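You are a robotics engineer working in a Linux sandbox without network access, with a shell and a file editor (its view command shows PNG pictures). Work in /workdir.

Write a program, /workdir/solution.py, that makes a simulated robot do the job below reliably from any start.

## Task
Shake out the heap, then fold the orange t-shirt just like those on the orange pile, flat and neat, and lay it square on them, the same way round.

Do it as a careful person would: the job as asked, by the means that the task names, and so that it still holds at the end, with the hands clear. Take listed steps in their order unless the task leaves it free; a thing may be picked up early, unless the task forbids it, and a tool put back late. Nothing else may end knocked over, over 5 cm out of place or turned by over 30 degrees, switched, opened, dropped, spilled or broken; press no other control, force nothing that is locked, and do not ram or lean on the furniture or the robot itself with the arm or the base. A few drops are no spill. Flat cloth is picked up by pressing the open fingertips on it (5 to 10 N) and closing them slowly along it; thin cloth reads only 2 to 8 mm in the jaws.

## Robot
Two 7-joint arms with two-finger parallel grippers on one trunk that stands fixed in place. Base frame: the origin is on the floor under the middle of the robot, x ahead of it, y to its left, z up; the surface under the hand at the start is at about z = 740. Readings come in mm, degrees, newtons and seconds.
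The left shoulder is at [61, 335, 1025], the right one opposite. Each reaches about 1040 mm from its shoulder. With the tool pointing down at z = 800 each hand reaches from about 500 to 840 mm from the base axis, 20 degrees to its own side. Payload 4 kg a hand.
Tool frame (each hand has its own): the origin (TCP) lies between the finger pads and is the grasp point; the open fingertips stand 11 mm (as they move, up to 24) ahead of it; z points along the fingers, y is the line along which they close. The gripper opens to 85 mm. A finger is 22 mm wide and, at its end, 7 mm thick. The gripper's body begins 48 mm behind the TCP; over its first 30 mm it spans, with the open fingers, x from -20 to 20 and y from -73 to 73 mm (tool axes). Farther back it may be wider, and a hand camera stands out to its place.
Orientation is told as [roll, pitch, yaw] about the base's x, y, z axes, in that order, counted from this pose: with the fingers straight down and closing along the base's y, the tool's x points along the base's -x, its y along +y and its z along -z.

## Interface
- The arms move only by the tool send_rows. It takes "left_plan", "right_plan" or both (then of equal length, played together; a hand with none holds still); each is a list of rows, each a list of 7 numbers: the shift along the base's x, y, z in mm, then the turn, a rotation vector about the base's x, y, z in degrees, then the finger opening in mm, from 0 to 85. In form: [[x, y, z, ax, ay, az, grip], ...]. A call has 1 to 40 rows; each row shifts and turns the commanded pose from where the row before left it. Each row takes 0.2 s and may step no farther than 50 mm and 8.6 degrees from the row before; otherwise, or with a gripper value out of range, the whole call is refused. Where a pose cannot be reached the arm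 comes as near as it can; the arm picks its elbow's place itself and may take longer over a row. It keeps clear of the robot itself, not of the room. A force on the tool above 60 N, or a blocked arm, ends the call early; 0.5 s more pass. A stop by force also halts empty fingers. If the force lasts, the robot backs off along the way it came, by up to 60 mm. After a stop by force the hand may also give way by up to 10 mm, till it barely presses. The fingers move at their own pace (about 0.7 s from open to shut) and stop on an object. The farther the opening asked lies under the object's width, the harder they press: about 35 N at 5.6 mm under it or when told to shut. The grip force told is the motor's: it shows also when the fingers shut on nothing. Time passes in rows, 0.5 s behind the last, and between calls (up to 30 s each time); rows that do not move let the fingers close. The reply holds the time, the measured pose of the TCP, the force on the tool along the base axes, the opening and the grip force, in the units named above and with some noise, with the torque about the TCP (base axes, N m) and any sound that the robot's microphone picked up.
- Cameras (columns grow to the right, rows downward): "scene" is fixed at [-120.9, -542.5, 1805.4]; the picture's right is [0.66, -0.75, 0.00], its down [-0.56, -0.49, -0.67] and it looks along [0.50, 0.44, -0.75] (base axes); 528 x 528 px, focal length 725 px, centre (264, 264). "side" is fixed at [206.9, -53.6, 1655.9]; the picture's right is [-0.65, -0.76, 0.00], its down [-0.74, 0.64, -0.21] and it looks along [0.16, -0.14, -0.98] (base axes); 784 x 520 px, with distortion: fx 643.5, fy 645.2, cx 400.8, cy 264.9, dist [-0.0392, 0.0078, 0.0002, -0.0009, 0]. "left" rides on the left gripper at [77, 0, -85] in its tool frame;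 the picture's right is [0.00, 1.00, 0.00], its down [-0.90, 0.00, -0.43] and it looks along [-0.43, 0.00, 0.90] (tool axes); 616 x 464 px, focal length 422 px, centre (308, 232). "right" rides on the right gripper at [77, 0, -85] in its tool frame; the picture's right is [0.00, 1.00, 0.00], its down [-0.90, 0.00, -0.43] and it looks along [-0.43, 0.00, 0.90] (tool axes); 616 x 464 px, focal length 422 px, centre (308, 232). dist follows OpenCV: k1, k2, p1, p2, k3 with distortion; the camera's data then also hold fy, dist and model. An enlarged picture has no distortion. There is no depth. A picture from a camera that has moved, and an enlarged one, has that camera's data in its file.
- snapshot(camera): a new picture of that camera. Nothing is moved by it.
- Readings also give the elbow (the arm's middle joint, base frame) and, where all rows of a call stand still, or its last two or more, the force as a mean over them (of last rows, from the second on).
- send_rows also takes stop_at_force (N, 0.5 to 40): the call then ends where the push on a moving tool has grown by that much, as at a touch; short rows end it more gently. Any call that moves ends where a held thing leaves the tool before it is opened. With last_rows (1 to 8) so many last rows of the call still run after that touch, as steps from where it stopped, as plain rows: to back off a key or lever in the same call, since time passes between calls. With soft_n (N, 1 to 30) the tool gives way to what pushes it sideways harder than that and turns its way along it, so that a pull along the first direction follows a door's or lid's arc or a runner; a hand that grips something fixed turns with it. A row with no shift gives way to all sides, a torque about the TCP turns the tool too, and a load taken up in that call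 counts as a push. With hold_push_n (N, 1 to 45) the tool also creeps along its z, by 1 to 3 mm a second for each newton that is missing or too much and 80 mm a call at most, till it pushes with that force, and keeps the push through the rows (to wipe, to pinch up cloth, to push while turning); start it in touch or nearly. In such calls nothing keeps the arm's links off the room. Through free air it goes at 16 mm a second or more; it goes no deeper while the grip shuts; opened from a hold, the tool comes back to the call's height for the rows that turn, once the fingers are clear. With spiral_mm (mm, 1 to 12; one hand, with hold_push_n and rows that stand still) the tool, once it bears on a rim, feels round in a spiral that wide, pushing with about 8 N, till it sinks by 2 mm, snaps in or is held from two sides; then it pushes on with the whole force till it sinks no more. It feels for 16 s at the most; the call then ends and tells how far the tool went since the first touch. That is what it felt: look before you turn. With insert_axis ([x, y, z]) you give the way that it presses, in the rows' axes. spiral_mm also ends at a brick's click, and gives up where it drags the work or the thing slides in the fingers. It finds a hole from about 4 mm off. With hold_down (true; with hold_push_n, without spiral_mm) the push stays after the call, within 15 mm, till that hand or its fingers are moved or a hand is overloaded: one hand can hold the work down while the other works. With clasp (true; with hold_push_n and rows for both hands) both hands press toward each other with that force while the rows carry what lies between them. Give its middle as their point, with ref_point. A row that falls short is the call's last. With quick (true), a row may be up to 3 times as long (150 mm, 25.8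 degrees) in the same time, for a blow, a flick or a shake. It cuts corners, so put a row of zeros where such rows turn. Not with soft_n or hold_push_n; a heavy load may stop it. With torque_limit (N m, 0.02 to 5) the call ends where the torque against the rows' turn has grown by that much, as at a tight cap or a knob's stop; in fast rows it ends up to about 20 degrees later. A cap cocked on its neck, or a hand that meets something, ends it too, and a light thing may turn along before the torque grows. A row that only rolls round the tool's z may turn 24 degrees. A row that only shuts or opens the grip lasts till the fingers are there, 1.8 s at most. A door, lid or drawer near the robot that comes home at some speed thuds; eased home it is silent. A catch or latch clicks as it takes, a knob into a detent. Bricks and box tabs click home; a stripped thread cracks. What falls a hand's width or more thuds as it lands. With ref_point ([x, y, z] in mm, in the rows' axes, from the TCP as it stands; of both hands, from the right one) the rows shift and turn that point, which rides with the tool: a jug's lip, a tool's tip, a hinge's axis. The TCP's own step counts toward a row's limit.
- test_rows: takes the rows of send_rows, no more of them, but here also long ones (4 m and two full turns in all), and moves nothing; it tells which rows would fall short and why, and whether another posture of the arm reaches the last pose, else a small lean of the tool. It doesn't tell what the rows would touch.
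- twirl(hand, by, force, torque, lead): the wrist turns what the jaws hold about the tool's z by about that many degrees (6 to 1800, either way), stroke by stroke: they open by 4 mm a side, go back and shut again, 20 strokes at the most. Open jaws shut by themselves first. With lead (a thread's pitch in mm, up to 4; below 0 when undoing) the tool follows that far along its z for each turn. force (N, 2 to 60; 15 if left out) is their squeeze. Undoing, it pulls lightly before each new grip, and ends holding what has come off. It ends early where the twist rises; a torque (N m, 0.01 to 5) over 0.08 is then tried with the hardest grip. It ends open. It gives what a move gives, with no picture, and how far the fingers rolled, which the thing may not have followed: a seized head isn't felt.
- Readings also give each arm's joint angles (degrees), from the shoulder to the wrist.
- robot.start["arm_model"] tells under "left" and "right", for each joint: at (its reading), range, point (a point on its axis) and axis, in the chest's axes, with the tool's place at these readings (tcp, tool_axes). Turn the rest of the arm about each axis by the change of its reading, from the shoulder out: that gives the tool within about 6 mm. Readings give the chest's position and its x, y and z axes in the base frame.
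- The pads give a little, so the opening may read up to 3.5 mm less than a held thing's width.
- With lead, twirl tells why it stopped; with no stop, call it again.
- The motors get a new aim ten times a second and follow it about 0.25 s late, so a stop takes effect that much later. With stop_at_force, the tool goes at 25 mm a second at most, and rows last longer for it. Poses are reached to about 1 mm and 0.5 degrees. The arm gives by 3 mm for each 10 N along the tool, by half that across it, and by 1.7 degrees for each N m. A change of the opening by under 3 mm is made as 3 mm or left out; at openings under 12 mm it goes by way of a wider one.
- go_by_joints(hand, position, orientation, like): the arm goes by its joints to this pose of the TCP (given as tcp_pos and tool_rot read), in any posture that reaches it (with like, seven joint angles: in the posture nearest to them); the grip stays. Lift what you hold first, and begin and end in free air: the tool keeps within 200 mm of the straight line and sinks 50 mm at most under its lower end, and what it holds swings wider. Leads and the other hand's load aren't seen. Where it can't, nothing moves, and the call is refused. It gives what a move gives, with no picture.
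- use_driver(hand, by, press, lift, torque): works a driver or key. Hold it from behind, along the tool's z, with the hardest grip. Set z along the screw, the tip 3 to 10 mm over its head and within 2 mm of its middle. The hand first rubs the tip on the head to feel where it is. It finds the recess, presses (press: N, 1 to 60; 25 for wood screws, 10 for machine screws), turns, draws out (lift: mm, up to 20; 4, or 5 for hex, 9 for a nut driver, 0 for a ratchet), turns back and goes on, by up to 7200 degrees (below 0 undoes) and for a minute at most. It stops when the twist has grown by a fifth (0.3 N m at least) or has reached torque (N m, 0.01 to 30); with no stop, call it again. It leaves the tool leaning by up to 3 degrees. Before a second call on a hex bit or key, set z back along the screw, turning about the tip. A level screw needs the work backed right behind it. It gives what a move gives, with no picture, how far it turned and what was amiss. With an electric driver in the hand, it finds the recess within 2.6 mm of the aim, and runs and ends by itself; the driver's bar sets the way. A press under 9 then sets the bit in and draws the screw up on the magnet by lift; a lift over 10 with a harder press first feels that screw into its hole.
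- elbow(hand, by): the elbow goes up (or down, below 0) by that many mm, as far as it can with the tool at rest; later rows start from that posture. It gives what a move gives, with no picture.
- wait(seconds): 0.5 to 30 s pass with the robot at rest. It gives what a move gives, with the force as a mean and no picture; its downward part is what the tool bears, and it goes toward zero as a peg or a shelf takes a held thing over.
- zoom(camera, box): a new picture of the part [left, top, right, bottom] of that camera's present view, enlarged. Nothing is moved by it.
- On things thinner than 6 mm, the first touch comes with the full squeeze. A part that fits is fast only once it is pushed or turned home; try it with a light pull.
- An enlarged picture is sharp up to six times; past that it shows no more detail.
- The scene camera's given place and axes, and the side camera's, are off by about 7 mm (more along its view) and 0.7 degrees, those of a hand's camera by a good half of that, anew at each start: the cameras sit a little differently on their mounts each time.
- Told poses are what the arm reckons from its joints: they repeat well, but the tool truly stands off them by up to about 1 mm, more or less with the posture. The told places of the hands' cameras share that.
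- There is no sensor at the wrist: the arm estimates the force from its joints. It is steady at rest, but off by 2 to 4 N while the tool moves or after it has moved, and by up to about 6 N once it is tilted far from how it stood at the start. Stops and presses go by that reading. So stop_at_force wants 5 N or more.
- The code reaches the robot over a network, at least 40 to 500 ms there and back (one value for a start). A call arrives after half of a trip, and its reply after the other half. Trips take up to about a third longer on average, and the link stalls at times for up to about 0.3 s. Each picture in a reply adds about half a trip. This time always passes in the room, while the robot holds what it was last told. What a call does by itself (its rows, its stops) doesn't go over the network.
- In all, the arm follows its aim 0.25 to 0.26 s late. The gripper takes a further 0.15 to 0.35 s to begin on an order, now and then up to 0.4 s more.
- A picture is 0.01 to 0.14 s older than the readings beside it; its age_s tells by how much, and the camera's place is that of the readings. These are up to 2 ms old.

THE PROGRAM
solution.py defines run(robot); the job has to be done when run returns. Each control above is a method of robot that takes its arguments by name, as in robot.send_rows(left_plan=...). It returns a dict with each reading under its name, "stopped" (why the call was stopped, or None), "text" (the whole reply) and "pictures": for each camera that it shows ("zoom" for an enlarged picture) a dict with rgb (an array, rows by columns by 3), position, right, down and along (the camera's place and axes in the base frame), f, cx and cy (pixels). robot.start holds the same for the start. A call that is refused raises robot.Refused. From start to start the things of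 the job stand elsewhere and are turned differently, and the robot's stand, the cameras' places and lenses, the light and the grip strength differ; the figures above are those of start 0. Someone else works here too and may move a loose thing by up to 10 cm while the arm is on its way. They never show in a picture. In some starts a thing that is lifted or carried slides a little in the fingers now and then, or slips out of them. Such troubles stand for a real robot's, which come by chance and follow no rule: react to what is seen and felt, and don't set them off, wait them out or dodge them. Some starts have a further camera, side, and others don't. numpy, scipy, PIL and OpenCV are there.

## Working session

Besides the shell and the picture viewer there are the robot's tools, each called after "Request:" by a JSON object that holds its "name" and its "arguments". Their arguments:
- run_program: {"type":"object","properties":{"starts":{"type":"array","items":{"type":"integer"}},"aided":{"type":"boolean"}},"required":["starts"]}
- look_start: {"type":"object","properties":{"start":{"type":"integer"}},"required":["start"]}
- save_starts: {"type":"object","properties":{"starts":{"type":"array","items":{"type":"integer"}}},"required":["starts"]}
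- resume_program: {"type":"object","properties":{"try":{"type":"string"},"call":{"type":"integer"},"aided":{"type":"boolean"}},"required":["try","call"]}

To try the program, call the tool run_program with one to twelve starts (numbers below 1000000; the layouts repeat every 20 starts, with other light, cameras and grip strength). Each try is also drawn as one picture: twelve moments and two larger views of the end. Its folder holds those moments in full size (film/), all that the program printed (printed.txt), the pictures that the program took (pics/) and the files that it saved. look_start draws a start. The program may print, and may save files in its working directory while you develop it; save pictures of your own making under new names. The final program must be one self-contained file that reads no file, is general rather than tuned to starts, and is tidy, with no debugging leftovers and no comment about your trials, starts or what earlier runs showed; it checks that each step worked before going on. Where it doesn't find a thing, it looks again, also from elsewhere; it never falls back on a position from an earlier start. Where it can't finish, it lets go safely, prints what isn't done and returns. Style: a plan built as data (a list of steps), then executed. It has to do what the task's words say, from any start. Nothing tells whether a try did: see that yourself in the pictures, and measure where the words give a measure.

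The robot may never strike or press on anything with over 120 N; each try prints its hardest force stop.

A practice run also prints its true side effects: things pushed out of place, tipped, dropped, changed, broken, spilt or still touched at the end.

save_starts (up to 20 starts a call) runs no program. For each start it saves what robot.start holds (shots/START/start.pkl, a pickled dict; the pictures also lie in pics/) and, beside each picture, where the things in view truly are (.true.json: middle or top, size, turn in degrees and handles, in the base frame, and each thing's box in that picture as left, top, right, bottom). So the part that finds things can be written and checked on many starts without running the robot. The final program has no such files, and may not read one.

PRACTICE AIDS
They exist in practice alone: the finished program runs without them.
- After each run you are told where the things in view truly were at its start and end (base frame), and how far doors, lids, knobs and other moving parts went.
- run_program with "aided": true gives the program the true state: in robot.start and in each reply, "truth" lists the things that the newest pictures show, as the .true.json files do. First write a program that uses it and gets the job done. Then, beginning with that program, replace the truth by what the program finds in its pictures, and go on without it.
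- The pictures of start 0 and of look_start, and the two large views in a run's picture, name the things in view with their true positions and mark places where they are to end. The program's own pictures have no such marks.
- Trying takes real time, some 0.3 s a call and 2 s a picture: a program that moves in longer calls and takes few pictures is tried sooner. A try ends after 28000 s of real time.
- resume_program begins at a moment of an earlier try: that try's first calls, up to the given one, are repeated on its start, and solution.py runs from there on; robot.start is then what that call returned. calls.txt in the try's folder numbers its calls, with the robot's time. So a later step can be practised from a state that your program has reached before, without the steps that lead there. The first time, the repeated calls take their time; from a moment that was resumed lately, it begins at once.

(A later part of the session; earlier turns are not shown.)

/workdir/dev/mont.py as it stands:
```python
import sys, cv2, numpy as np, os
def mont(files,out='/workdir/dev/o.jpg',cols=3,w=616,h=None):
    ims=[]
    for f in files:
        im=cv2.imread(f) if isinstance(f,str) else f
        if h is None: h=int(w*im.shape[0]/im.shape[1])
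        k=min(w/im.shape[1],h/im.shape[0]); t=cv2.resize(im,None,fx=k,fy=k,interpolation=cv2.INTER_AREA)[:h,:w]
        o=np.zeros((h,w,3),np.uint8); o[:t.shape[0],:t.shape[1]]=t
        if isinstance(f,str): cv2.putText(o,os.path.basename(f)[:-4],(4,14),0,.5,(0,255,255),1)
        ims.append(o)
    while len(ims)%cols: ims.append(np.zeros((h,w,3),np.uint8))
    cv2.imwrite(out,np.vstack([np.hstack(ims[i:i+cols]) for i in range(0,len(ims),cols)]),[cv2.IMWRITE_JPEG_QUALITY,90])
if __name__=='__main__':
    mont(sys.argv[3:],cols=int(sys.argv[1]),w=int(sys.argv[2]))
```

```bash
cd /workdir; cat > dev/base1.py <<'E'
import time, pickle
import numpy as np, cv2
from scipy.spatial.transform import Rotation as Rot
np.set_printoptions(precision=1,suppress=True)
DOWN=np.diag([-1.,1.,-1.])
SG=dict(left=1,right=-1)
def ori(roll=0,pitch=0,yaw=0): return Rot.from_euler('xyz',[roll,pitch,yaw],degrees=True).as_matrix()@DOWN
def rpy(R): return [float(a) for a in Rot.from_matrix(R@DOWN).as_euler('xyz',degrees=True)]
def proj(c,P):
    d=np.asarray(P,float)-np.array(c['position']); z=d@np.array(c['along'])
    return d@np.array(c['right'])/z*c['f']+c['cx'],d@np.array(c['down'])/z*c['f']+c['cy']
X0,Y0,RES=880,420,1.5
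GX,GY=np.meshgrid(X0-RES*np.arange(490),Y0-RES*np.arange(760),indexing='ij')
def ortho(c,z=744):
    u,v=proj(c,np.dstack([GX,GY,GX*0+z]))
    return cv2.remap(c['rgb'],u.astype('f4'),v.astype('f4'),cv2.INTER_LINEAR)
def px(p): return (int(round((Y0-p[1])/RES)),int(round((X0-p[0])/RES)))
def orange(im):
    f=cv2.GaussianBlur(im,(0,0),1).astype(float)+3
    return (f[...,0]>1.5*f[...,1])&(f[...,0]>2.1*f[...,2])
class Bot:
    def __init__(s,robot):
        s.r=robot; s.last=robot.start; s.grip={h:float(np.clip(robot.start[h+'_grip_width'],0,85)) for h in SG}; s.n=0; s.t0=time.time(); s.truth=None; s.calls=0
        for h in s.grip:
            if s.grip[h]<20: s.grip[h]=0
        s.keep(robot.start)
    def keep(s,r):
        for t in r.get('truth') or []:
            if t['name']=='orange t-shirt': s.truth=t
    def pos(s,h): return np.array(s.last[h+'_tcp_pos'],float)
    def rot(s,h): return ori(*s.last[h+'_tool_rot'])
    def note(s,tag,hs=SG):
        L=s.last; s.calls+=1
        print(f"#{s.calls} {tag} t={L['t']} real={time.time()-s.t0:.0f} stop={L['stopped']}",*[f"| {h[0]} {L[h+'_tcp_pos']} {L[h+'_tool_rot']} F{L[h+'_force']} w{L[h+'_grip_width']} j{np.round(L[h+'_joint angles']).astype(int)}" for h in hs],[l for l in L['text'].split('\n') if 'reach' in l or 'sound' in l or 'heard' in l] or '',flush=True)
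    def send(s,tag='rows',**k):
        s.last=s.r.send_rows(**k); s.note(tag,[h for h in SG if h+'_plan' in k]); return s.last
    def wait(s,t): s.last=s.r.wait(seconds=t); s.note('wait')
    def joints(s,h,p,R,like=None):
        k={} if like is None else dict(like=[float(a) for a in like])
        s.last=s.r.go_by_joints(hand=h,position=[float(a) for a in p],orientation=rpy(R),**k); s.note('joints',[h])
    def path(s,left=None,right=None,step=45,turn=8,tag='path',**k):
        """each hand: list of (pos,R,grip[,n])"""
        tg={h:t for h,t in(('left',left),('right',right)) if t is not None}
        cur={h:(s.pos(h),s.rot(h)) for h in tg}; rows={h:[] for h in tg}
        for i in range(len(next(iter(tg.values())))):
            D={}; n=1; G={}
            for h in tg:
                t=tuple(tg[h][i])+(None,)*4
                p=cur[h][0] if t[0] is None else np.array(t[0],float); R=cur[h][1] if t[1] is None else t[1]
                G[h]=(s.grip[h],s.grip[h] if t[2] is None else t[2]); s.grip[h]=G[h][1]
                D[h]=np.r_[p-cur[h][0],Rot.from_matrix(R@cur[h][1].T).as_rotvec(degrees=True)]; cur[h]=(p,R)
                n=int(max(n,t[3] or 1,np.ceil(np.linalg.norm(D[h][:3])/step),np.ceil(np.linalg.norm(D[h][3:])/turn)))
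            for h in tg: rows[h]+=[[*map(float,D[h]/n),float(G[h][0]+(G[h][1]-G[h][0])*(j+1)/n)] for j in range(n)]
        N=len(next(iter(rows.values())))
        for a in range(0,N,40):
            s.send(tag,**{h+'_plan':r[a:a+40] for h,r in rows.items()},**k)
        return s.last
    def snap(s,cam,name=None,box=None):
        r=s.r.snapshot(camera=cam) if box is None else s.r.zoom(camera=cam,box=box)
        c=r['pictures'][cam if box is None else 'zoom']; s.keep(r); s.calls+=1
        if name:
            s.n+=1; name=f'p{s.n:02d}_{name}'
            pickle.dump((c,s.truth),open(f'{name}.pkl','wb')); cv2.imwrite(f'{name}.jpg',c['rgb'][:,:,::-1])
        return c
    def top(s,c,name):
        im=ortho(c); o=im[:,:,::-1].copy()
        if s.truth:
            for p,t in zip(s.truth['own_corners']+[s.truth['neck']],['H','h','S','s','N']): cv2.circle(o,px(p),4,(255,0,0),-1); cv2.putText(o,t,px(p),0,.8,(255,255,0),2)
            print('TRUTH',name,{k:s.truth[k] for k in('own_corners','neck','lies_open','top_z')})
        cv2.imwrite(f'top{s.n:02d}_{name}.jpg',o[:,40:600])
        return im
E
cat > dev/e2.py <<'E'
LIKE=dict(left=[20,30,-25,70,15,85,20],right=[-20,30,25,70,-15,85,160])
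def run(robot):
    b=Bot(robot)
    c0=np.array(b.truth['centre']); yc=round((c0[1]+28)/50)*50
    def look(name):
        b.path(left=[([470,yc+60,1200],ori(0,25,170),85)],tag='tolook')
        b.path(left=[([470,yc+20,1270],ori(0,25,180),85)],tag='look')
        im=b.top(b.snap('left',name),name)
        m=orange(im)&(GY>yc-310)&(GY<yc+300)&(GX>200)&(GX<845)
        n,lab,st,_=cv2.connectedComponentsWithStats(m.astype('u1')); m=lab==1+np.argmax(st[1:,4])
        return np.c_[GX[m],GY[m]]
    def yawfor(h,ang):
        # closing direction at angle ang (deg from +x)
        y=(ang-90)%180
        return (y if y>20 else y+180) if h=='left' else (y-180 if y<160 else y-360)
    def pinch(tg,w=40):
        up={h:[([*p,900],ori(0,0,yawfor(h,a)),w)] for h,(p,a) in tg.items()}
        b.path(**up,tag='above')
        b.path(**{h:[([*p,790],ori(0,0,yawfor(h,a)),w)] for h,(p,a) in tg.items()},tag='near')
        for h,(p,a) in tg.items():
            b.path(**{h:[([*p,752],None,w)]},step=5,stop_at_force=6,tag='touch')
        b.path(**{h:[(None,None,w,2),(None,None,0,8),(None,None,0,3)] for h in tg},hold_push_n=7,tag='pinch')
        b.path(**{h:[(b.pos(h)+[0,0,60],None,0)] for h in tg},step=20,tag='lift')
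    def tip(P,d):
        s=P@d; q=P[s>s.max()-25]; return q.mean(0)
    b.path(left=[([450,yc+150,1080],ori(0,10,90))],right=[([380,-480,1080],ori(0,0,-90))])
    P=look('heap')
    cen=P.mean(0); d=P[np.argmax(np.linalg.norm(P-cen,axis=1))]-cen; d/=np.linalg.norm(d)
    for i in range(3):
        p=tip(P,d); a=np.degrees(np.arctan2(d[1],d[0]))
        b.path(left=[([450,yc+20,1050],ori(0,0,120),40)],tag='mid')
        pinch({'left':(p,a)})
        b.path(left=[([450,yc-60,1150],ori(0,25,115)),([420,yc-80,1480],ori(0,70,115))],tag='raise')
        b.send('shake',left_plan=[[0,0,-110,0,0,0,0],[0,0,110,0,0,0,0]]*3+[[0]*7]*2,quick=True)
        b.snap('scene','hang')
        b.snap('left','own')
        print('TRUTH hang',b.truth)
        b.path(left=[([480,yc-170,1400],ori(0,70,115)),([430,yc+40,1020],ori(0,35,100)),([330,yc+240,800],ori(0,10,90))],tag='lay')
        b.path(left=[(None,None,60),(None,None,60,3),([330,yc+260,950],None,85)],tag='release')
        P=look(f'lay{i}')
        far=P[np.argmax(np.linalg.norm(P-[330,yc+240],axis=1))]; d=far-[330,yc+240]; d/=np.linalg.norm(d)
    p=tip(P,d); q=tip(P,-d); a=np.degrees(np.arctan2(d[1],d[0])); L=np.linalg.norm(p-q); print('L',L)
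    b.path(left=[([400,yc+150,1050],ori(0,0,120),40)],tag='mid')
    pinch({'left':(q,a),'right':(p,a)})
    L=L/2
    b.path(left=[([380,yc+L-30,1000],ori(0,20,90)),([380,yc+L,1250],ori(0,50,90))],right=[([420,yc-L+30,1000],ori(0,20,-90)),([380,yc-L,1250],ori(0,50,-90))],tag='raise2')
    sh=[[0,0,-110,0,0,0,0],[0,0,110,0,0,0,0]]*3+[[0]*7]*2
    b.send('shake',left_plan=sh,right_plan=sh,quick=True)
    b.snap('scene','hang2'); print('TRUTH hang',b.truth)
    b.path(left=[([280,yc+L,1150],ori(0,40,90)),([480,yc+L,900],ori(0,20,90)),([700,yc+L,820],ori(0,10,120))],right=[([280,yc-L,1150],ori(0,40,-90)),([480,yc-L,900],ori(0,20,-90)),([700,yc-L,820],ori(0,10,-120))],tag='lay2')
    b.path(left=[(None,None,60),(None,None,60,3),([600,yc+L,950],None,85)],right=[(None,None,60),(None,None,60,3),([600,yc-L,950],None,85)],tag='release')
    b.path(left=[([450,yc+150,1080],ori(0,10,90))],right=[([380,-480,1080],ori(0,0,-90))])
    look('two')
E
cat dev/base1.py dev/e2.py > solution.py; python3 -c "import solution"
```

```text
(no output)
```

Request:
{"name": "run_program", "arguments": {"starts": [0,1,2,7], "aided": true}}

```text
start 0: the program ran to its end; ended at 180 s after 65 calls; force stops 0; side effects: none; picture: runs/003_start0/film.png
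truly, at the start (base frame, mm): orange t-shirt middle [418.0, -88.0, 775.0], its own corners (two of the hem, then the upper outer ends) [[499.0, -92.0, 742.0], [423.0, -111.0, 741.0], [401.0, 10.0, 741.0], [479.0, -161.0, 743.0]], the middle of its top edge [327.0, -35.0, 741.0], 17% lying open; folded orange t-shirt middle [473.0, -492.0, 771.0], turned -75.0 degrees; folded orange t-shirt middle [483.0, -479.0, 750.0], turned -77.0 degrees
truly, at the end (base frame, mm): orange t-shirt middle [612.0, -73.0, 752.0], its own corners (two of the hem, then the upper outer ends) [[716.0, 191.0, 754.0], [478.0, 96.0, 751.0], [538.0, -270.0, 746.0], [459.0, -99.0, 745.0]], the middle of its top edge [670.0, -276.0, 746.0], 47% lying open; folded orange t-shirt middle [473.0, -492.0, 771.0], turned -75.0 degrees; folded orange t-shirt middle [483.0, -479.0, 750.0], turned -77.0 degrees
truly, parts that move: door lever turns from 0 (shut) to 40 (open) degrees: -0 at the start, -0 to -0 on the way, -0 at the end
t=154.6 real=412 stop=None | l [327.9, 177.7, 769.4] [0.3, 0.1, -162.3] F[1.0, -0.8, 7.0] w4.4 j[ 27  32  -3 132   5  15 -52] | r [468.5, -222.3, 767.0] [0.1, 0.6, -162.0] F[0.4, 1.2, 6.1] w3.1 j[  6  40 -13 111  17  30 -12] 
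#56 lift t=155.9 real=417 stop=None | l [327.8, 178.6, 828.0] [0.0, 0.0, -162.3] F[-0.9, 0.5, 1.0] w4.4 j[ 26  22  -5 129   4  28 -51] | r [467.9, -222.8, 824.2] [0.2, 0.4, -162.1] F[-0.9, -1.1, -0.7] w3.1 j[  4  34 -16 109  14  39 -10] 
#57 raise2 t=160.8 real=432 stop=None | l [379.8, 162.6, 1250.4] [-0.5, 50.1, 89.7] F[0.1, 3.0, 0.4] w4.4 j[-38   3 -27  87 -48  99  97] | r [380.3, -262.7, 1250.3] [-0.2, 50.1, -90.4] F[-0.4, 2.9, -1.0] w3.1 j[-81  18 -73  81 -33 100  93] 
#58 shake t=163.8 real=440 stop=None | l [379.8, 161.7, 1249.8] [-0.3, 50.2, 89.9] F[0.8, 1.6, -0.4] w4.4 j[-35   2 -24  87 -49  99  97] | r [380.1, -262.3, 1249.8] [-0.2, 50.0, -90.3] F[-1.0, 1.7, -2.5] w3.1 j[-81  18 -73  81 -33 100  93] 
TRUTH hang {'name': 'orange t-shirt', 'centre': [382.0, -77.0, 1106.0], 'corners': [[369.0, -260.0, 1221.0], [419.0, -270.0, 1059.0], [379.0, 163.0, 1229.0], [379.0, 163.0, 1229.0]], 'top_z': 1261.0, 'own_corners': [[381.0, 152.0, 1251.0], [403.0, 103.0, 974.0], [413.0, -272.0, 1048.0], [349.0, -109.0, 964.0]], 'lies_open': 0.21, 'neck': [386.0, -253.0, 1206.0]}
#60 lay2 t=168.9 real=455 stop=None | l [700.1, 163.0, 820.2] [0.2, 9.7, 120.1] F[0.3, 0.7, 0.2] w4.4 j[ 7 56 -9 61  0 57 48] | r [700.5, -262.9, 821.1] [-0.3, 10.0, -119.7] F[0.6, 2.8, -1.0] w3.1 j[-155  -68 -112   63  -70   82   94] 
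#61 release t=172.8 real=459 stop=None | l [600.5, 163.1, 949.8] [0.0, 10.0, 120.0] F[1.5, 1.5, 2.0] w85.3 j[  7  35 -11  78  -1  61  45] | r [600.1, -263.1, 949.5] [-0.2, 9.8, -120.1] F[0.0, 2.5, 1.7] w85.3 j[-144  -52 -103   79  -60   88   98] 
#62 path t=175.1 real=460 stop=None | l [449.8, 99.5, 1080.6] [-0.2, 9.9, 90.3] F[0.7, 1.7, 1.1] w85.3 j[  9  18 -22  82  -2  77  61] | r [379.9, -479.8, 1080.8] [0.4, 0.3, -90.0] F[-1.4, 0.9, 0.1] w85.3 j[-146  -24  -90   92  -25   88  147] 
#63 tolook t=178.7 real=461 stop=None | l [469.2, 11.6, 1201.1] [0.5, 25.0, 169.9] F[1.2, 0.4, 0.2] w85.3 j[ 37  14 -13  68  18  79 -39] 
#64 look t=179.9 real=462 stop=None | l [470.8, -30.3, 1269.2] [-0.4, 25.0, 179.7] F[1.8, 0.5, 1.1] w85.3 j[ 48  25 -10  38  26 102 -48] 
TRUTH two {'own_corners': [[716.0, 191.0, 754.0], [478.0, 96.0, 751.0], [538.0, -270.0, 746.0], [459.0, -99.0, 745.0]], 'neck': [670.0, -276.0, 746.0], 'lies_open': 0.47, 'top_z': 781.0}

start 1: the program ran to its end; ended at 174 s after 65 calls; force stops 0; side effects: none; picture: runs/003_start1/film.png
truly, at the start (base frame, mm): orange t-shirt middle [417.0, -16.0, 777.0], its own corners (two of the hem, then the upper outer ends) [[405.0, 52.0, 742.0], [435.0, 8.0, 742.0], [427.0, -127.0, 741.0], [354.0, -2.0, 745.0]], the middle of its top edge [410.0, -50.0, 797.0], 16% lying open; folded orange t-shirt middle [404.0, -440.0, 771.0], turned -77.0 degrees; folded orange t-shirt middle [415.0, -427.0, 750.0], turned -80.0 degrees
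truly, at the end (base frame, mm): orange t-shirt middle [639.0, 30.0, 755.0], its own corners (two of the hem, then the upper outer ends) [[475.0, -126.0, 742.0], [732.0, -189.0, 752.0], [550.0, 67.0, 741.0], [563.0, 42.0, 771.0]], the middle of its top edge [704.0, 192.0, 759.0], 44% lying open; folded orange t-shirt middle [404.0, -440.0, 771.0], turned -77.0 degrees; folded orange t-shirt middle [415.0, -427.0, 750.0], turned -80.0 degrees
0 stop=None | l [321.4, 253.2, 771.8] [-0.4, 0.0, 22.9] F[0.5, 0.4, 7.1] w4.4 j[  8  30 -10 139  23  12 118] | r [469.2, -69.7, 766.6] [-0.2, 0.3, -157.2] F[-1.0, -0.5, 7.9] w5.2 j[ 23  45 -14  98  16  38 -23] 
#56 lift t=150.1 real=415 stop=None | l [320.2, 253.8, 829.4] [-0.3, 0.2, 23.0] F[-0.8, -0.4, -0.4] w4.4 j[ -2  21 -22 135  16  26 124] | r [467.8, -72.3, 822.3] [0.1, -0.1, -157.3] F[-0.6, -1.1, -1.2] w4.8 j[ 22  40 -16  96  14  46 -22] 
#57 raise2 t=154.5 real=431 stop=None | l [379.4, 179.5, 1249.8] [0.3, 49.8, 90.0] F[-0.6, 0.4, -0.3] w4.4 j[-25   3 -10  86 -48 102  99] | r [380.2, -178.6, 1249.5] [-0.1, 50.1, -90.0] F[-0.3, -2.9, -0.4] w4.8 j[-80  15 -82  86 -36  90  87] 
#58 shake t=157.4 real=442 stop=None | l [379.6, 179.7, 1249.8] [0.3, 49.8, 90.0] F[-1.1, 3.3, -1.5] w4.4 j[-24   3  -9  87 -48 102  99] | r [380.4, -179.1, 1249.1] [-0.1, 50.0, -90.0] F[0.8, -4.0, -0.6] w4.8 j[-80  14 -82  86 -36  91  87] 
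TRUTH hang {'name': 'orange t-shirt', 'centre': [379.0, 29.0, 1137.0], 'corners': [[376.0, 186.0, 1222.0], [378.0, -190.0, 1237.0], [386.0, -190.0, 1232.0], [423.0, 156.0, 1201.0]], 'top_z': 1260.0, 'own_corners': [[394.0, -116.0, 959.0], [381.0, -163.0, 1240.0], [373.0, 79.0, 1036.0], [319.0, 57.0, 1069.0]], 'lies_open': 0.16, 'neck': [371.0, 180.0, 1213.0]}
#60 lay2 t=163.3 real=463 stop=None | l [700.0, 178.7, 820.7] [-0.2, 10.2, 120.1] F[0.1, -1.0, -1.8] w4.4 j[ 11  54   2  63 -12  56  56] | r [700.2, -179.6, 821.8] [-0.1, 9.9, -120.2] F[-0.3, 0.1, -1.0] w4.8 j[-149  -66 -117   61  -66   79   83] 
#61 release t=167.3 real=468 stop=None | l [600.5, 179.3, 949.5] [-0.1, 10.2, 120.1] F[-1.3, -0.3, -1.0] w84.8 j[ 14  34   4  79 -11  61  54] | r [600.7, -178.9, 949.6] [-0.3, 10.1, -120.3] F[-0.4, -0.1, -2.0] w84.8 j[-137  -50 -110   77  -56   83   86] 
#62 path t=169.8 real=469 stop=None | l [449.5, 149.7, 1080.2] [0.1, 9.8, 90.0] F[0.4, 0.3, -0.7] w84.8 j[14 14 -5 85 -8 78 72] | r [380.0, -480.5, 1079.7] [0.5, 0.3, -90.1] F[0.0, 0.1, -1.0] w84.8 j[-148  -20  -98   93  -20   85  141] 
#63 tolook t=172.6 real=470 stop=None | l [470.9, 59.8, 1200.0] [0.1, 25.1, 170.1] F[-1.8, -1.2, 1.1] w84.8 j[ 38   9  -4  74  14  76 -33] 
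#64 look t=173.7 real=471 stop=None | l [469.7, 20.1, 1270.2] [-0.3, 24.9, 179.5] F[-2.3, -1.8, 0.6] w84.8 j[ 46  18  -4  48  20  96 -43] 
TRUTH two {'own_corners': [[475.0, -126.0, 742.0], [732.0, -189.0, 752.0], [550.0, 67.0, 741.0], [563.0, 42.0, 771.0]], 'neck': [704.0, 192.0, 759.0], 'lies_open': 0.44, 'top_z': 803.0}

start 2: the program crashed; ended at 81 s after 53 calls; force stops 0; side effects: none; picture: runs/003_start2/film.png
truly, at the start (base frame, mm): orange t-shirt middle [436.0, -118.0, 775.0], its own corners (two of the hem, then the upper outer ends) [[355.0, -113.0, 742.0], [431.0, -95.0, 741.0], [453.0, -216.0, 741.0], [375.0, -45.0, 743.0]], the middle of its top edge [527.0, -171.0, 741.0], 17% lying open; folded orange t-shirt middle [376.0, -553.0, 771.0], turned -82.0 degrees; folded orange t-shirt middle [388.0, -542.0, 750.0], turned -85.0 degrees
truly, at the end (base frame, mm): orange t-shirt middle [423.0, -153.0, 766.0], its own corners (two of the hem, then the upper outer ends) [[399.0, -77.0, 742.0], [402.0, -97.0, 745.0], [457.0, -214.0, 741.0], [354.0, -158.0, 756.0]], the middle of its top edge [488.0, -61.0, 742.0], 20% lying open; folded orange t-shirt middle [376.0, -553.0, 771.0], turned -82.0 degrees; folded orange t-shirt middle [388.0, -542.0, 750.0], turned -85.0 degrees
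58.0, 756.0]], 'lies_open': 0.2, 'neck': [488.0, -61.0, 742.0]}
#49 lay t=75.6 real=150 stop=None | l [467.6, -217.0, 1303.6] [-2.0, 61.0, 110.0] F[-1.2, -0.3, -0.4] w0.0 j[ 33  16 -16  70 -24  38  34] ['left hand out of reach, approached as far as the arm can: row 6 (row 6: the arm would meet the other arm; short by 20.0 mm and 2.0 degrees)']
#50 release t=78.6 real=152 stop=None | l [467.5, -216.9, 1303.9] [-1.9, 61.0, 110.1] F[-1.4, -0.1, 0.3] w62.8 j[ 33  16 -16  70 -24  38  34] ['left hand out of reach, approached as far as the arm can: row 5 (row 5: the arm would meet the other arm; short by 45.0 mm and 0.0 degrees)']
#51 tolook t=79.9 real=153 stop=None | l [467.6, -216.7, 1303.9] [-1.8, 60.9, 110.1] F[-1.2, 0.2, -0.3] w84.8 j[ 33  16 -16  70 -24  38  34] ['left hand out of reach, approached as far as the arm can: row 1 (row 1: the arm would meet the other arm; short by 23.0 mm and 8.0 degrees)']
#52 look t=80.7 real=153 stop=stopped in row 1 (right hand): the arm was blocked (forearm on the other arm); the commanded pose is now the measured one | l [467.6, -216.7, 1303.9] [-1.8, 60.9, 110.1] F[-1.4, 0.0, -0.4] w84.8 j[ 33  16 -16  70 -24  39  34] ['left hand out of reach, approached as far as the arm can: row 1 (row 1: the arm would meet the other arm; short by 3.0 mm and 2.0 degrees)']
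TRUTH lay2 {'own_corners': [[399.0, -77.0, 742.0], [402.0, -97.0, 745.0], [457.0, -214.0, 741.0], [354.0, -158.0, 756.0]], 'neck': [488.0, -61.0, 742.0], 'lies_open': 0.2, 'top_z': 817.0}
Traceback (most recent call last):
  File "solution.py", line 111, in run
    P=look(f'lay{i}')
  File "solution.py", line 81, in look
    n,lab,st,_=cv2.connectedComponentsWithStats(m.astype('u1')); m=lab==1+np.argmax(st[1:,4])
                                                                          ~~~~~~~~~^^^^^^^^^^
ValueError: attempt to get argmax of an empty sequence

start 7: the program ran to its end; ended at 160 s after 65 calls; force stops 0; side effects: none; picture: runs/003_start7/film.png
truly, at the start (base frame, mm): orange t-shirt middle [437.0, -40.0, 777.0], its own corners (two of the hem, then the upper outer ends) [[449.0, -108.0, 742.0], [419.0, -63.0, 742.0], [427.0, 71.0, 741.0], [500.0, -54.0, 745.0]], the middle of its top edge [444.0, -6.0, 797.0], 17% lying open; folded orange t-shirt middle [518.0, -438.0, 771.0], turned -102.0 degrees; folded orange t-shirt middle [528.0, -441.0, 750.0], turned -105.0 degrees
truly, at the end (base frame, mm): orange t-shirt middle [637.0, -9.0, 754.0], its own corners (two of the hem, then the upper outer ends) [[700.0, -94.0, 741.0], [750.0, 128.0, 746.0], [711.0, 176.0, 759.0], [540.0, -201.0, 747.0]], the middle of its top edge [509.0, 49.0, 742.0], 43% lying open; folded orange t-shirt middle [518.0, -438.0, 771.0], turned -102.0 degrees; folded orange t-shirt middle [528.0, -441.0, 750.0], turned -105.0 degrees
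truly, parts that move: door lever turns from 0 (shut) to 40 (open) degrees: -0 at the start, -0 to -0 on the way, -0 at the end
55 pinch t=136.4 real=382 stop=None | l [322.3, 231.7, 770.7] [-0.4, -0.8, 22.7] F[0.6, -2.0, 7.0] w6.0 j[ 13  31 -10 138  27  12 110] | r [466.9, -38.3, 767.4] [-0.3, 0.5, -157.2] F[1.2, 2.3, 7.0] w4.1 j[ 24  47 -19  95  22  41 -30] 
#56 lift t=137.6 real=387 stop=None | l [321.6, 232.4, 827.5] [-0.2, -0.6, 22.7] F[-0.2, -1.1, -0.4] w5.3 j[  2  22 -23 134  19  26 116] | r [466.9, -41.2, 823.9] [-0.1, 0.2, -157.1] F[0.6, 0.4, -0.8] w3.6 j[ 22  42 -21  93  19  48 -28] 
#57 raise2 t=141.1 real=399 stop=None | l [380.5, 155.2, 1250.7] [-0.6, 49.8, 89.7] F[0.5, -0.6, -1.0] w4.4 j[-24   2 -13  87 -49  98  96] | r [380.0, -154.9, 1250.4] [0.2, 49.7, -90.0] F[2.4, -0.8, -1.6] w3.6 j[ -75   28 -101   86  -18   79   68] 
#58 shake t=144.0 real=408 stop=None | l [380.0, 156.1, 1250.0] [0.1, 50.3, 90.0] F[-1.7, -0.1, 0.3] w4.4 j[-23   2 -12  88 -49  99  97] | r [379.5, -154.1, 1250.5] [0.0, 50.0, -90.1] F[2.6, 0.3, -1.7] w3.6 j[ -75   28 -102   86  -18   78   68] 
TRUTH hang {'name': 'orange t-shirt', 'centre': [380.0, -8.0, 1143.0], 'corners': [[342.0, 145.0, 1219.0], [364.0, -156.0, 1187.0], [420.0, -135.0, 1048.0], [392.0, 164.0, 1241.0]], 'top_z': 1266.0, 'own_corners': [[429.0, -99.0, 1167.0], [396.0, 144.0, 1234.0], [373.0, 142.0, 1223.0], [379.0, -157.0, 1040.0]], 'lies_open': 0.16, 'neck': [360.0, 48.0, 1025.0]}
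#60 lay2 t=149.0 real=426 stop=None | l [700.0, 155.0, 820.8] [-0.1, 10.2, 119.7] F[0.4, -1.4, 0.6] w4.8 j[ 12  55   1  62 -10  57  54] | r [700.6, -155.1, 820.5] [-0.1, 9.9, -119.7] F[0.8, 0.8, -1.5] w3.6 j[  0  58 -27  60  18  59  38] 
#61 release t=152.7 real=431 stop=None | l [600.7, 155.2, 949.3] [0.0, 9.8, 119.8] F[-0.1, 0.6, -0.2] w85.2 j[14 34  0 77 -8 62 50] | r [600.6, -155.3, 949.4] [0.0, 10.0, -119.7] F[0.3, -0.6, -0.8] w85.2 j[ -4  39 -32  76  15  62  33] 
#62 path t=155.3 real=432 stop=None | l [449.3, 150.2, 1080.6] [-0.2, 10.1, 90.1] F[0.8, -0.1, 1.0] w85.2 j[11 14 -9 85 -8 78 72] | r [378.7, -480.8, 1080.7] [0.2, 0.1, -90.1] F[1.2, -1.2, -0.5] w85.2 j[-57   8 -36  93   5  80 110] 
#63 tolook t=158.1 real=433 stop=None | l [470.8, 59.5, 1199.9] [0.1, 24.9, 170.4] F[1.1, 1.6, 0.3] w85.2 j[ 35   9  -7  74  14  76 -33] 
#64 look t=159.8 real=434 stop=None | l [468.9, 20.4, 1271.5] [-0.2, 25.1, 179.6] F[1.8, 0.1, -0.6] w85.2 j[ 44  18  -7  48  21  96 -44] 
TRUTH two {'own_corners': [[700.0, -94.0, 741.0], [750.0, 128.0, 746.0], [711.0, 176.0, 759.0], [540.0, -201.0, 747.0]], 'neck': [509.0, 49.0, 742.0], 'lies_open': 0.43, 'top_z': 787.0}
```

```bash
cd /workdir; python3 dev/mont.py 5 380 runs/003_start{0,1,7}/top*.jpg; sed -n 1,22p runs/003_start0/printed.txt | cut -c1-200
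```

```text
#1 path t=3.1 real=2 stop=None | l [449.0, 100.2, 1080.1] [-0.3, 10.0, 90.1] F[2.4, 2.1, 1.8] w85.3 j[ 12  17 -17  82  -4  77  63] | r [380.0, -480.6, 1080.2] [0.2, 0.2, -89.9] F[-0.8, 1.0, -0.7] w85.
#2 tolook t=6.0 real=3 stop=None | l [470.8, 9.7, 1199.4] [0.1, 25.1, 169.9] F[0.1, 2.5, -0.9] w85.3 j[ 40  14  -9  68  18  78 -39] 
#3 look t=7.2 real=4 stop=None | l [469.9, -30.1, 1270.9] [0.1, 24.6, 179.9] F[1.9, 2.4, 0.3] w85.3 j[ 49  25  -6  37  23 102 -46] 
TRUTH heap {'own_corners': [[499.0, -92.0, 742.0], [423.0, -111.0, 741.0], [401.0, 10.0, 741.0], [479.0, -161.0, 743.0]], 'neck': [327.0, -35.0, 741.0], 'lies_open': 0.17, 'top_z': 868.0}
#5 mid t=10.1 real=5 stop=None | l [450.0, -30.1, 1050.0] [0.2, 0.3, 119.8] F[0.7, 1.1, 1.0] w40.5 j[ 32  33 -21  63  11  86  10] 
#6 above t=12.6 real=6 stop=None | l [510.3, -151.3, 899.8] [0.2, 0.2, 55.2] F[0.4, 0.5, 1.0] w40.5 j[ 38  59 -30  42  25  83  68] 
#7 near t=13.9 real=8 stop=None | l [510.0, -150.6, 791.2] [-0.3, -0.3, 55.3] F[0.9, 1.3, 3.2] w40.5 j[ 37  64 -28  52  27  69  64] 
#8 touch t=16.0 real=14 stop=stopped in row 7 (left hand): the force on the tool changed by as much as was asked; the commanded pose now lies on the row's line, as far along as the tool got | l [510.1
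#9 pinch t=25.7 real=66 stop=None | l [510.1, -150.6, 769.3] [-0.5, 0.1, 55.4] F[0.3, 1.3, 7.0] w4.8 j[ 37  66 -28  53  28  66  64] 
#10 lift t=27.0 real=74 stop=None | l [510.2, -149.5, 825.9] [-0.4, 0.1, 55.3] F[0.9, 1.7, -0.4] w4.4 j[ 37  62 -28  50  26  72  65] 
#11 raise t=31.3 real=94 stop=None | l [419.7, -131.0, 1479.7] [-0.2, 69.6, 114.8] F[1.4, 2.5, -2.2] w4.4 j[ 13   6 -32  58 -23  52  25] 
#12 shake t=35.2 real=110 stop=None | l [420.2, -130.4, 1479.6] [-0.3, 69.6, 114.8] F[1.7, 2.2, -2.2] w4.4 j[ 12   6 -32  58 -23  52  25] 
TRUTH hang {'name': 'orange t-shirt', 'centre': [433.0, -164.0, 1261.0], 'corners': [[346.0, -126.0, 1069.0], [421.0, -235.0, 1284.0], [502.0, -178.0, 1207.0], [439.0, -77.0, 1157.0]], 'top_z': 1495.0
#15 lay t=40.7 real=140 stop=None | l [328.7, 190.5, 800.3] [0.0, 10.2, 89.9] F[1.0, 1.5, 0.6] w4.4 j[  2  28 -20 135  -1  15  72] 
#16 release t=43.8 real=147 stop=None | l [330.3, 209.8, 949.7] [0.2, 10.2, 90.1] F[0.5, 1.1, 0.6] w85.3 j[-13   5 -28 123 -10  51  81] 
#17 tolook t=46.8 real=149 stop=None | l [470.4, 8.9, 1200.5] [0.1, 24.7, 170.4] F[1.0, 1.3, -0.3] w85.3 j[ 37  14 -13  67  19  80 -40] 
#18 look t=48.0 real=150 stop=None | l [469.9, -29.5, 1270.2] [-0.3, 25.3, 179.4] F[1.7, 0.8, 0.6] w85.3 j[ 48  25 -11  38  26 101 -48] 
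TRUTH lay0 {'own_corners': [[497.0, 22.0, 742.0], [358.0, -62.0, 741.0], [479.0, -65.0, 741.0], [399.0, 150.0, 760.0]], 'neck': [385.0, -33.0, 768.0], 'lies_open': 0.27, 'top_z': 798.0}
#20 mid t=50.8 real=152 stop=None | l [449.4, -30.0, 1050.3] [0.3, 0.0, 120.0] F[0.3, 1.4, 1.8] w40.5 j[ 30  33 -25  63  13  86   8] 
#21 above t=53.9 real=154 stop=None | l [495.3, -119.6, 898.9] [0.1, 0.1, 28.3] F[-0.4, 2.7, 1.1] w40.5 j[ 31  56 -40  54  32  79  89] 
#22 near t=55.4 real=157 stop=None | l [495.0, -118.7, 790.4] [-0.2, 0.0, 28.5] F[-0.7, 1.1, 1.8] w40.5 j[ 30  62 -38  62  37  66  85] 
#23 touch t=57.6 real=165 stop=stopped in row 8 (left hand): the force on the tool changed by as much as was asked; the commanded pose now lies on the row's line, as far along as the tool got | l [494
```

View /workdir/dev/o.jpg

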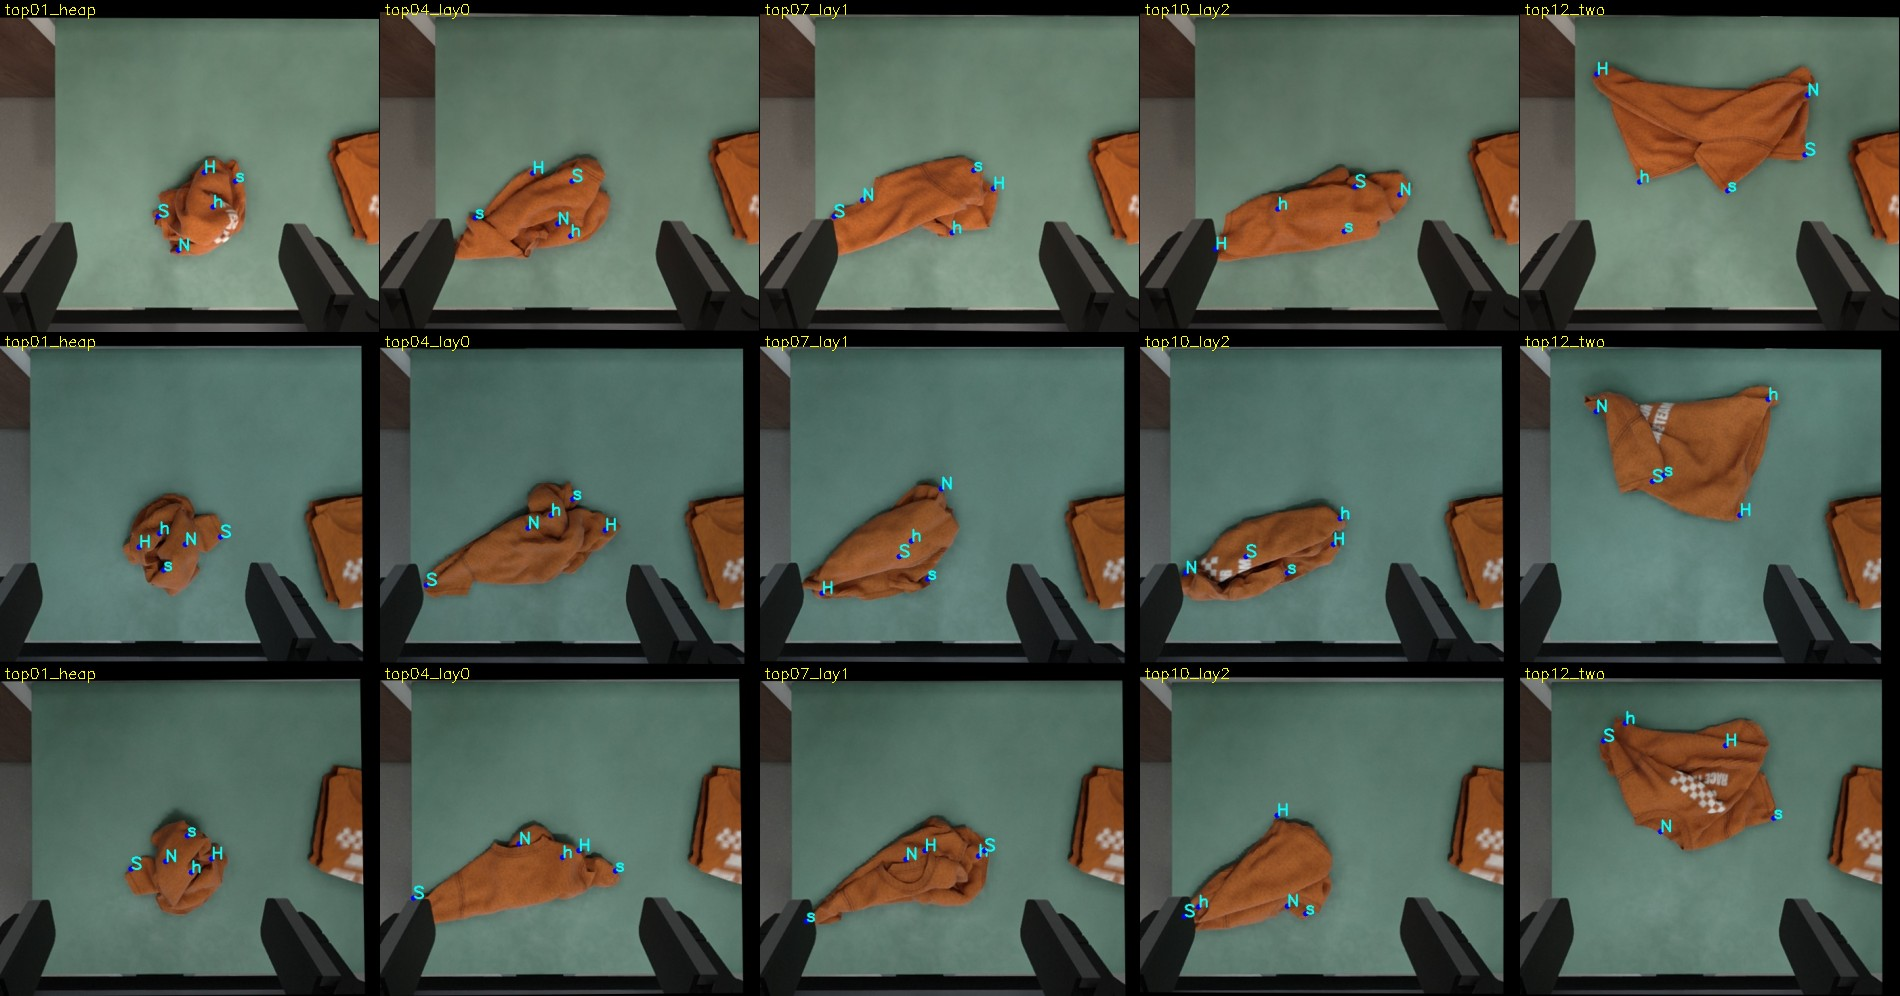

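```bash
cd /workdir; python3 - <<'E'
import cv2,numpy as np,sys
sys.path.insert(0,'dev'); from mont import mont
ims=[cv2.resize(cv2.imread(f'runs/003_start{s}/top12_two.jpg')[60:330,70:450],None,fx=2,fy=2,interpolation=cv2.INTER_CUBIC) for s in(0,1,7)]
ims+=[cv2.imread('runs/003_start0/p11_hang2.jpg')]
mont(ims,cols=2,w=760)
E
grep -E "pinch|touch" runs/003_start0/printed.txt | sed -E 's/stop=stopped[^|]*/STOP /' | cut -c1-150
```

```text
#8 touch t=16.0 real=14 STOP | l [510.1, -150.7, 768.1] [-0.2, -0.3, 55.3] F[-0.6, 1.0, 4.5] w40.8 j[ 37  66 -27  52  28  67  64] 
#9 pinch t=25.7 real=66 stop=None | l [510.1, -150.6, 769.3] [-0.5, 0.1, 55.4] F[0.3, 1.3, 7.0] w4.8 j[ 37  66 -28  53  28  66  64] 
#23 touch t=57.6 real=165 STOP | l [494.1, -119.3, 766.6] [-0.1, -0.1, 28.4] F[0.2, 0.3, 4.3] w40.5 j[ 30  64 -37  63  37  64  84] 
#24 pinch t=67.5 real=202 stop=None | l [494.2, -119.8, 768.1] [-0.1, -0.3, 28.6] F[0.1, 0.6, 6.2] w3.7 j[ 31  64 -37  63  37  64  84] 
#38 touch t=100.3 real=271 STOP | l [457.3, -147.8, 768.4] [0.2, 0.1, 20.3] F[0.4, 1.3, 2.7] w40.1 j[ 34  65 -40  63  40  65  87] 
#39 pinch t=110.0 real=305 stop=None | l [457.7, -148.6, 769.2] [0.1, 0.0, 20.1] F[-0.2, 2.3, 6.9] w4.4 j[ 34  65 -40  63  40  65  87] 
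#53 touch t=142.6 real=368 STOP | l [327.9, 178.4, 767.9] [-0.1, 0.1, -162.4] F[1.0, 1.6, 4.9] w40.5 j[ 27  32  -3 132   6  16 -53] 
#54 touch t=144.7 real=375 STOP | r [468.8, -222.7, 766.5] [0.0, 0.3, -162.2] F[-0.8, 1.5, 1.6] w40.5 j[  6  40 -13 111  17  30 -12] 
#55 pinch t=154.6 real=412 stop=None | l [327.9, 177.7, 769.4] [0.3, 0.1, -162.3] F[1.0, -0.8, 7.0] w4.4 j[ 27  32  -3 132   5  15 -52] | r [468.5, -2
```

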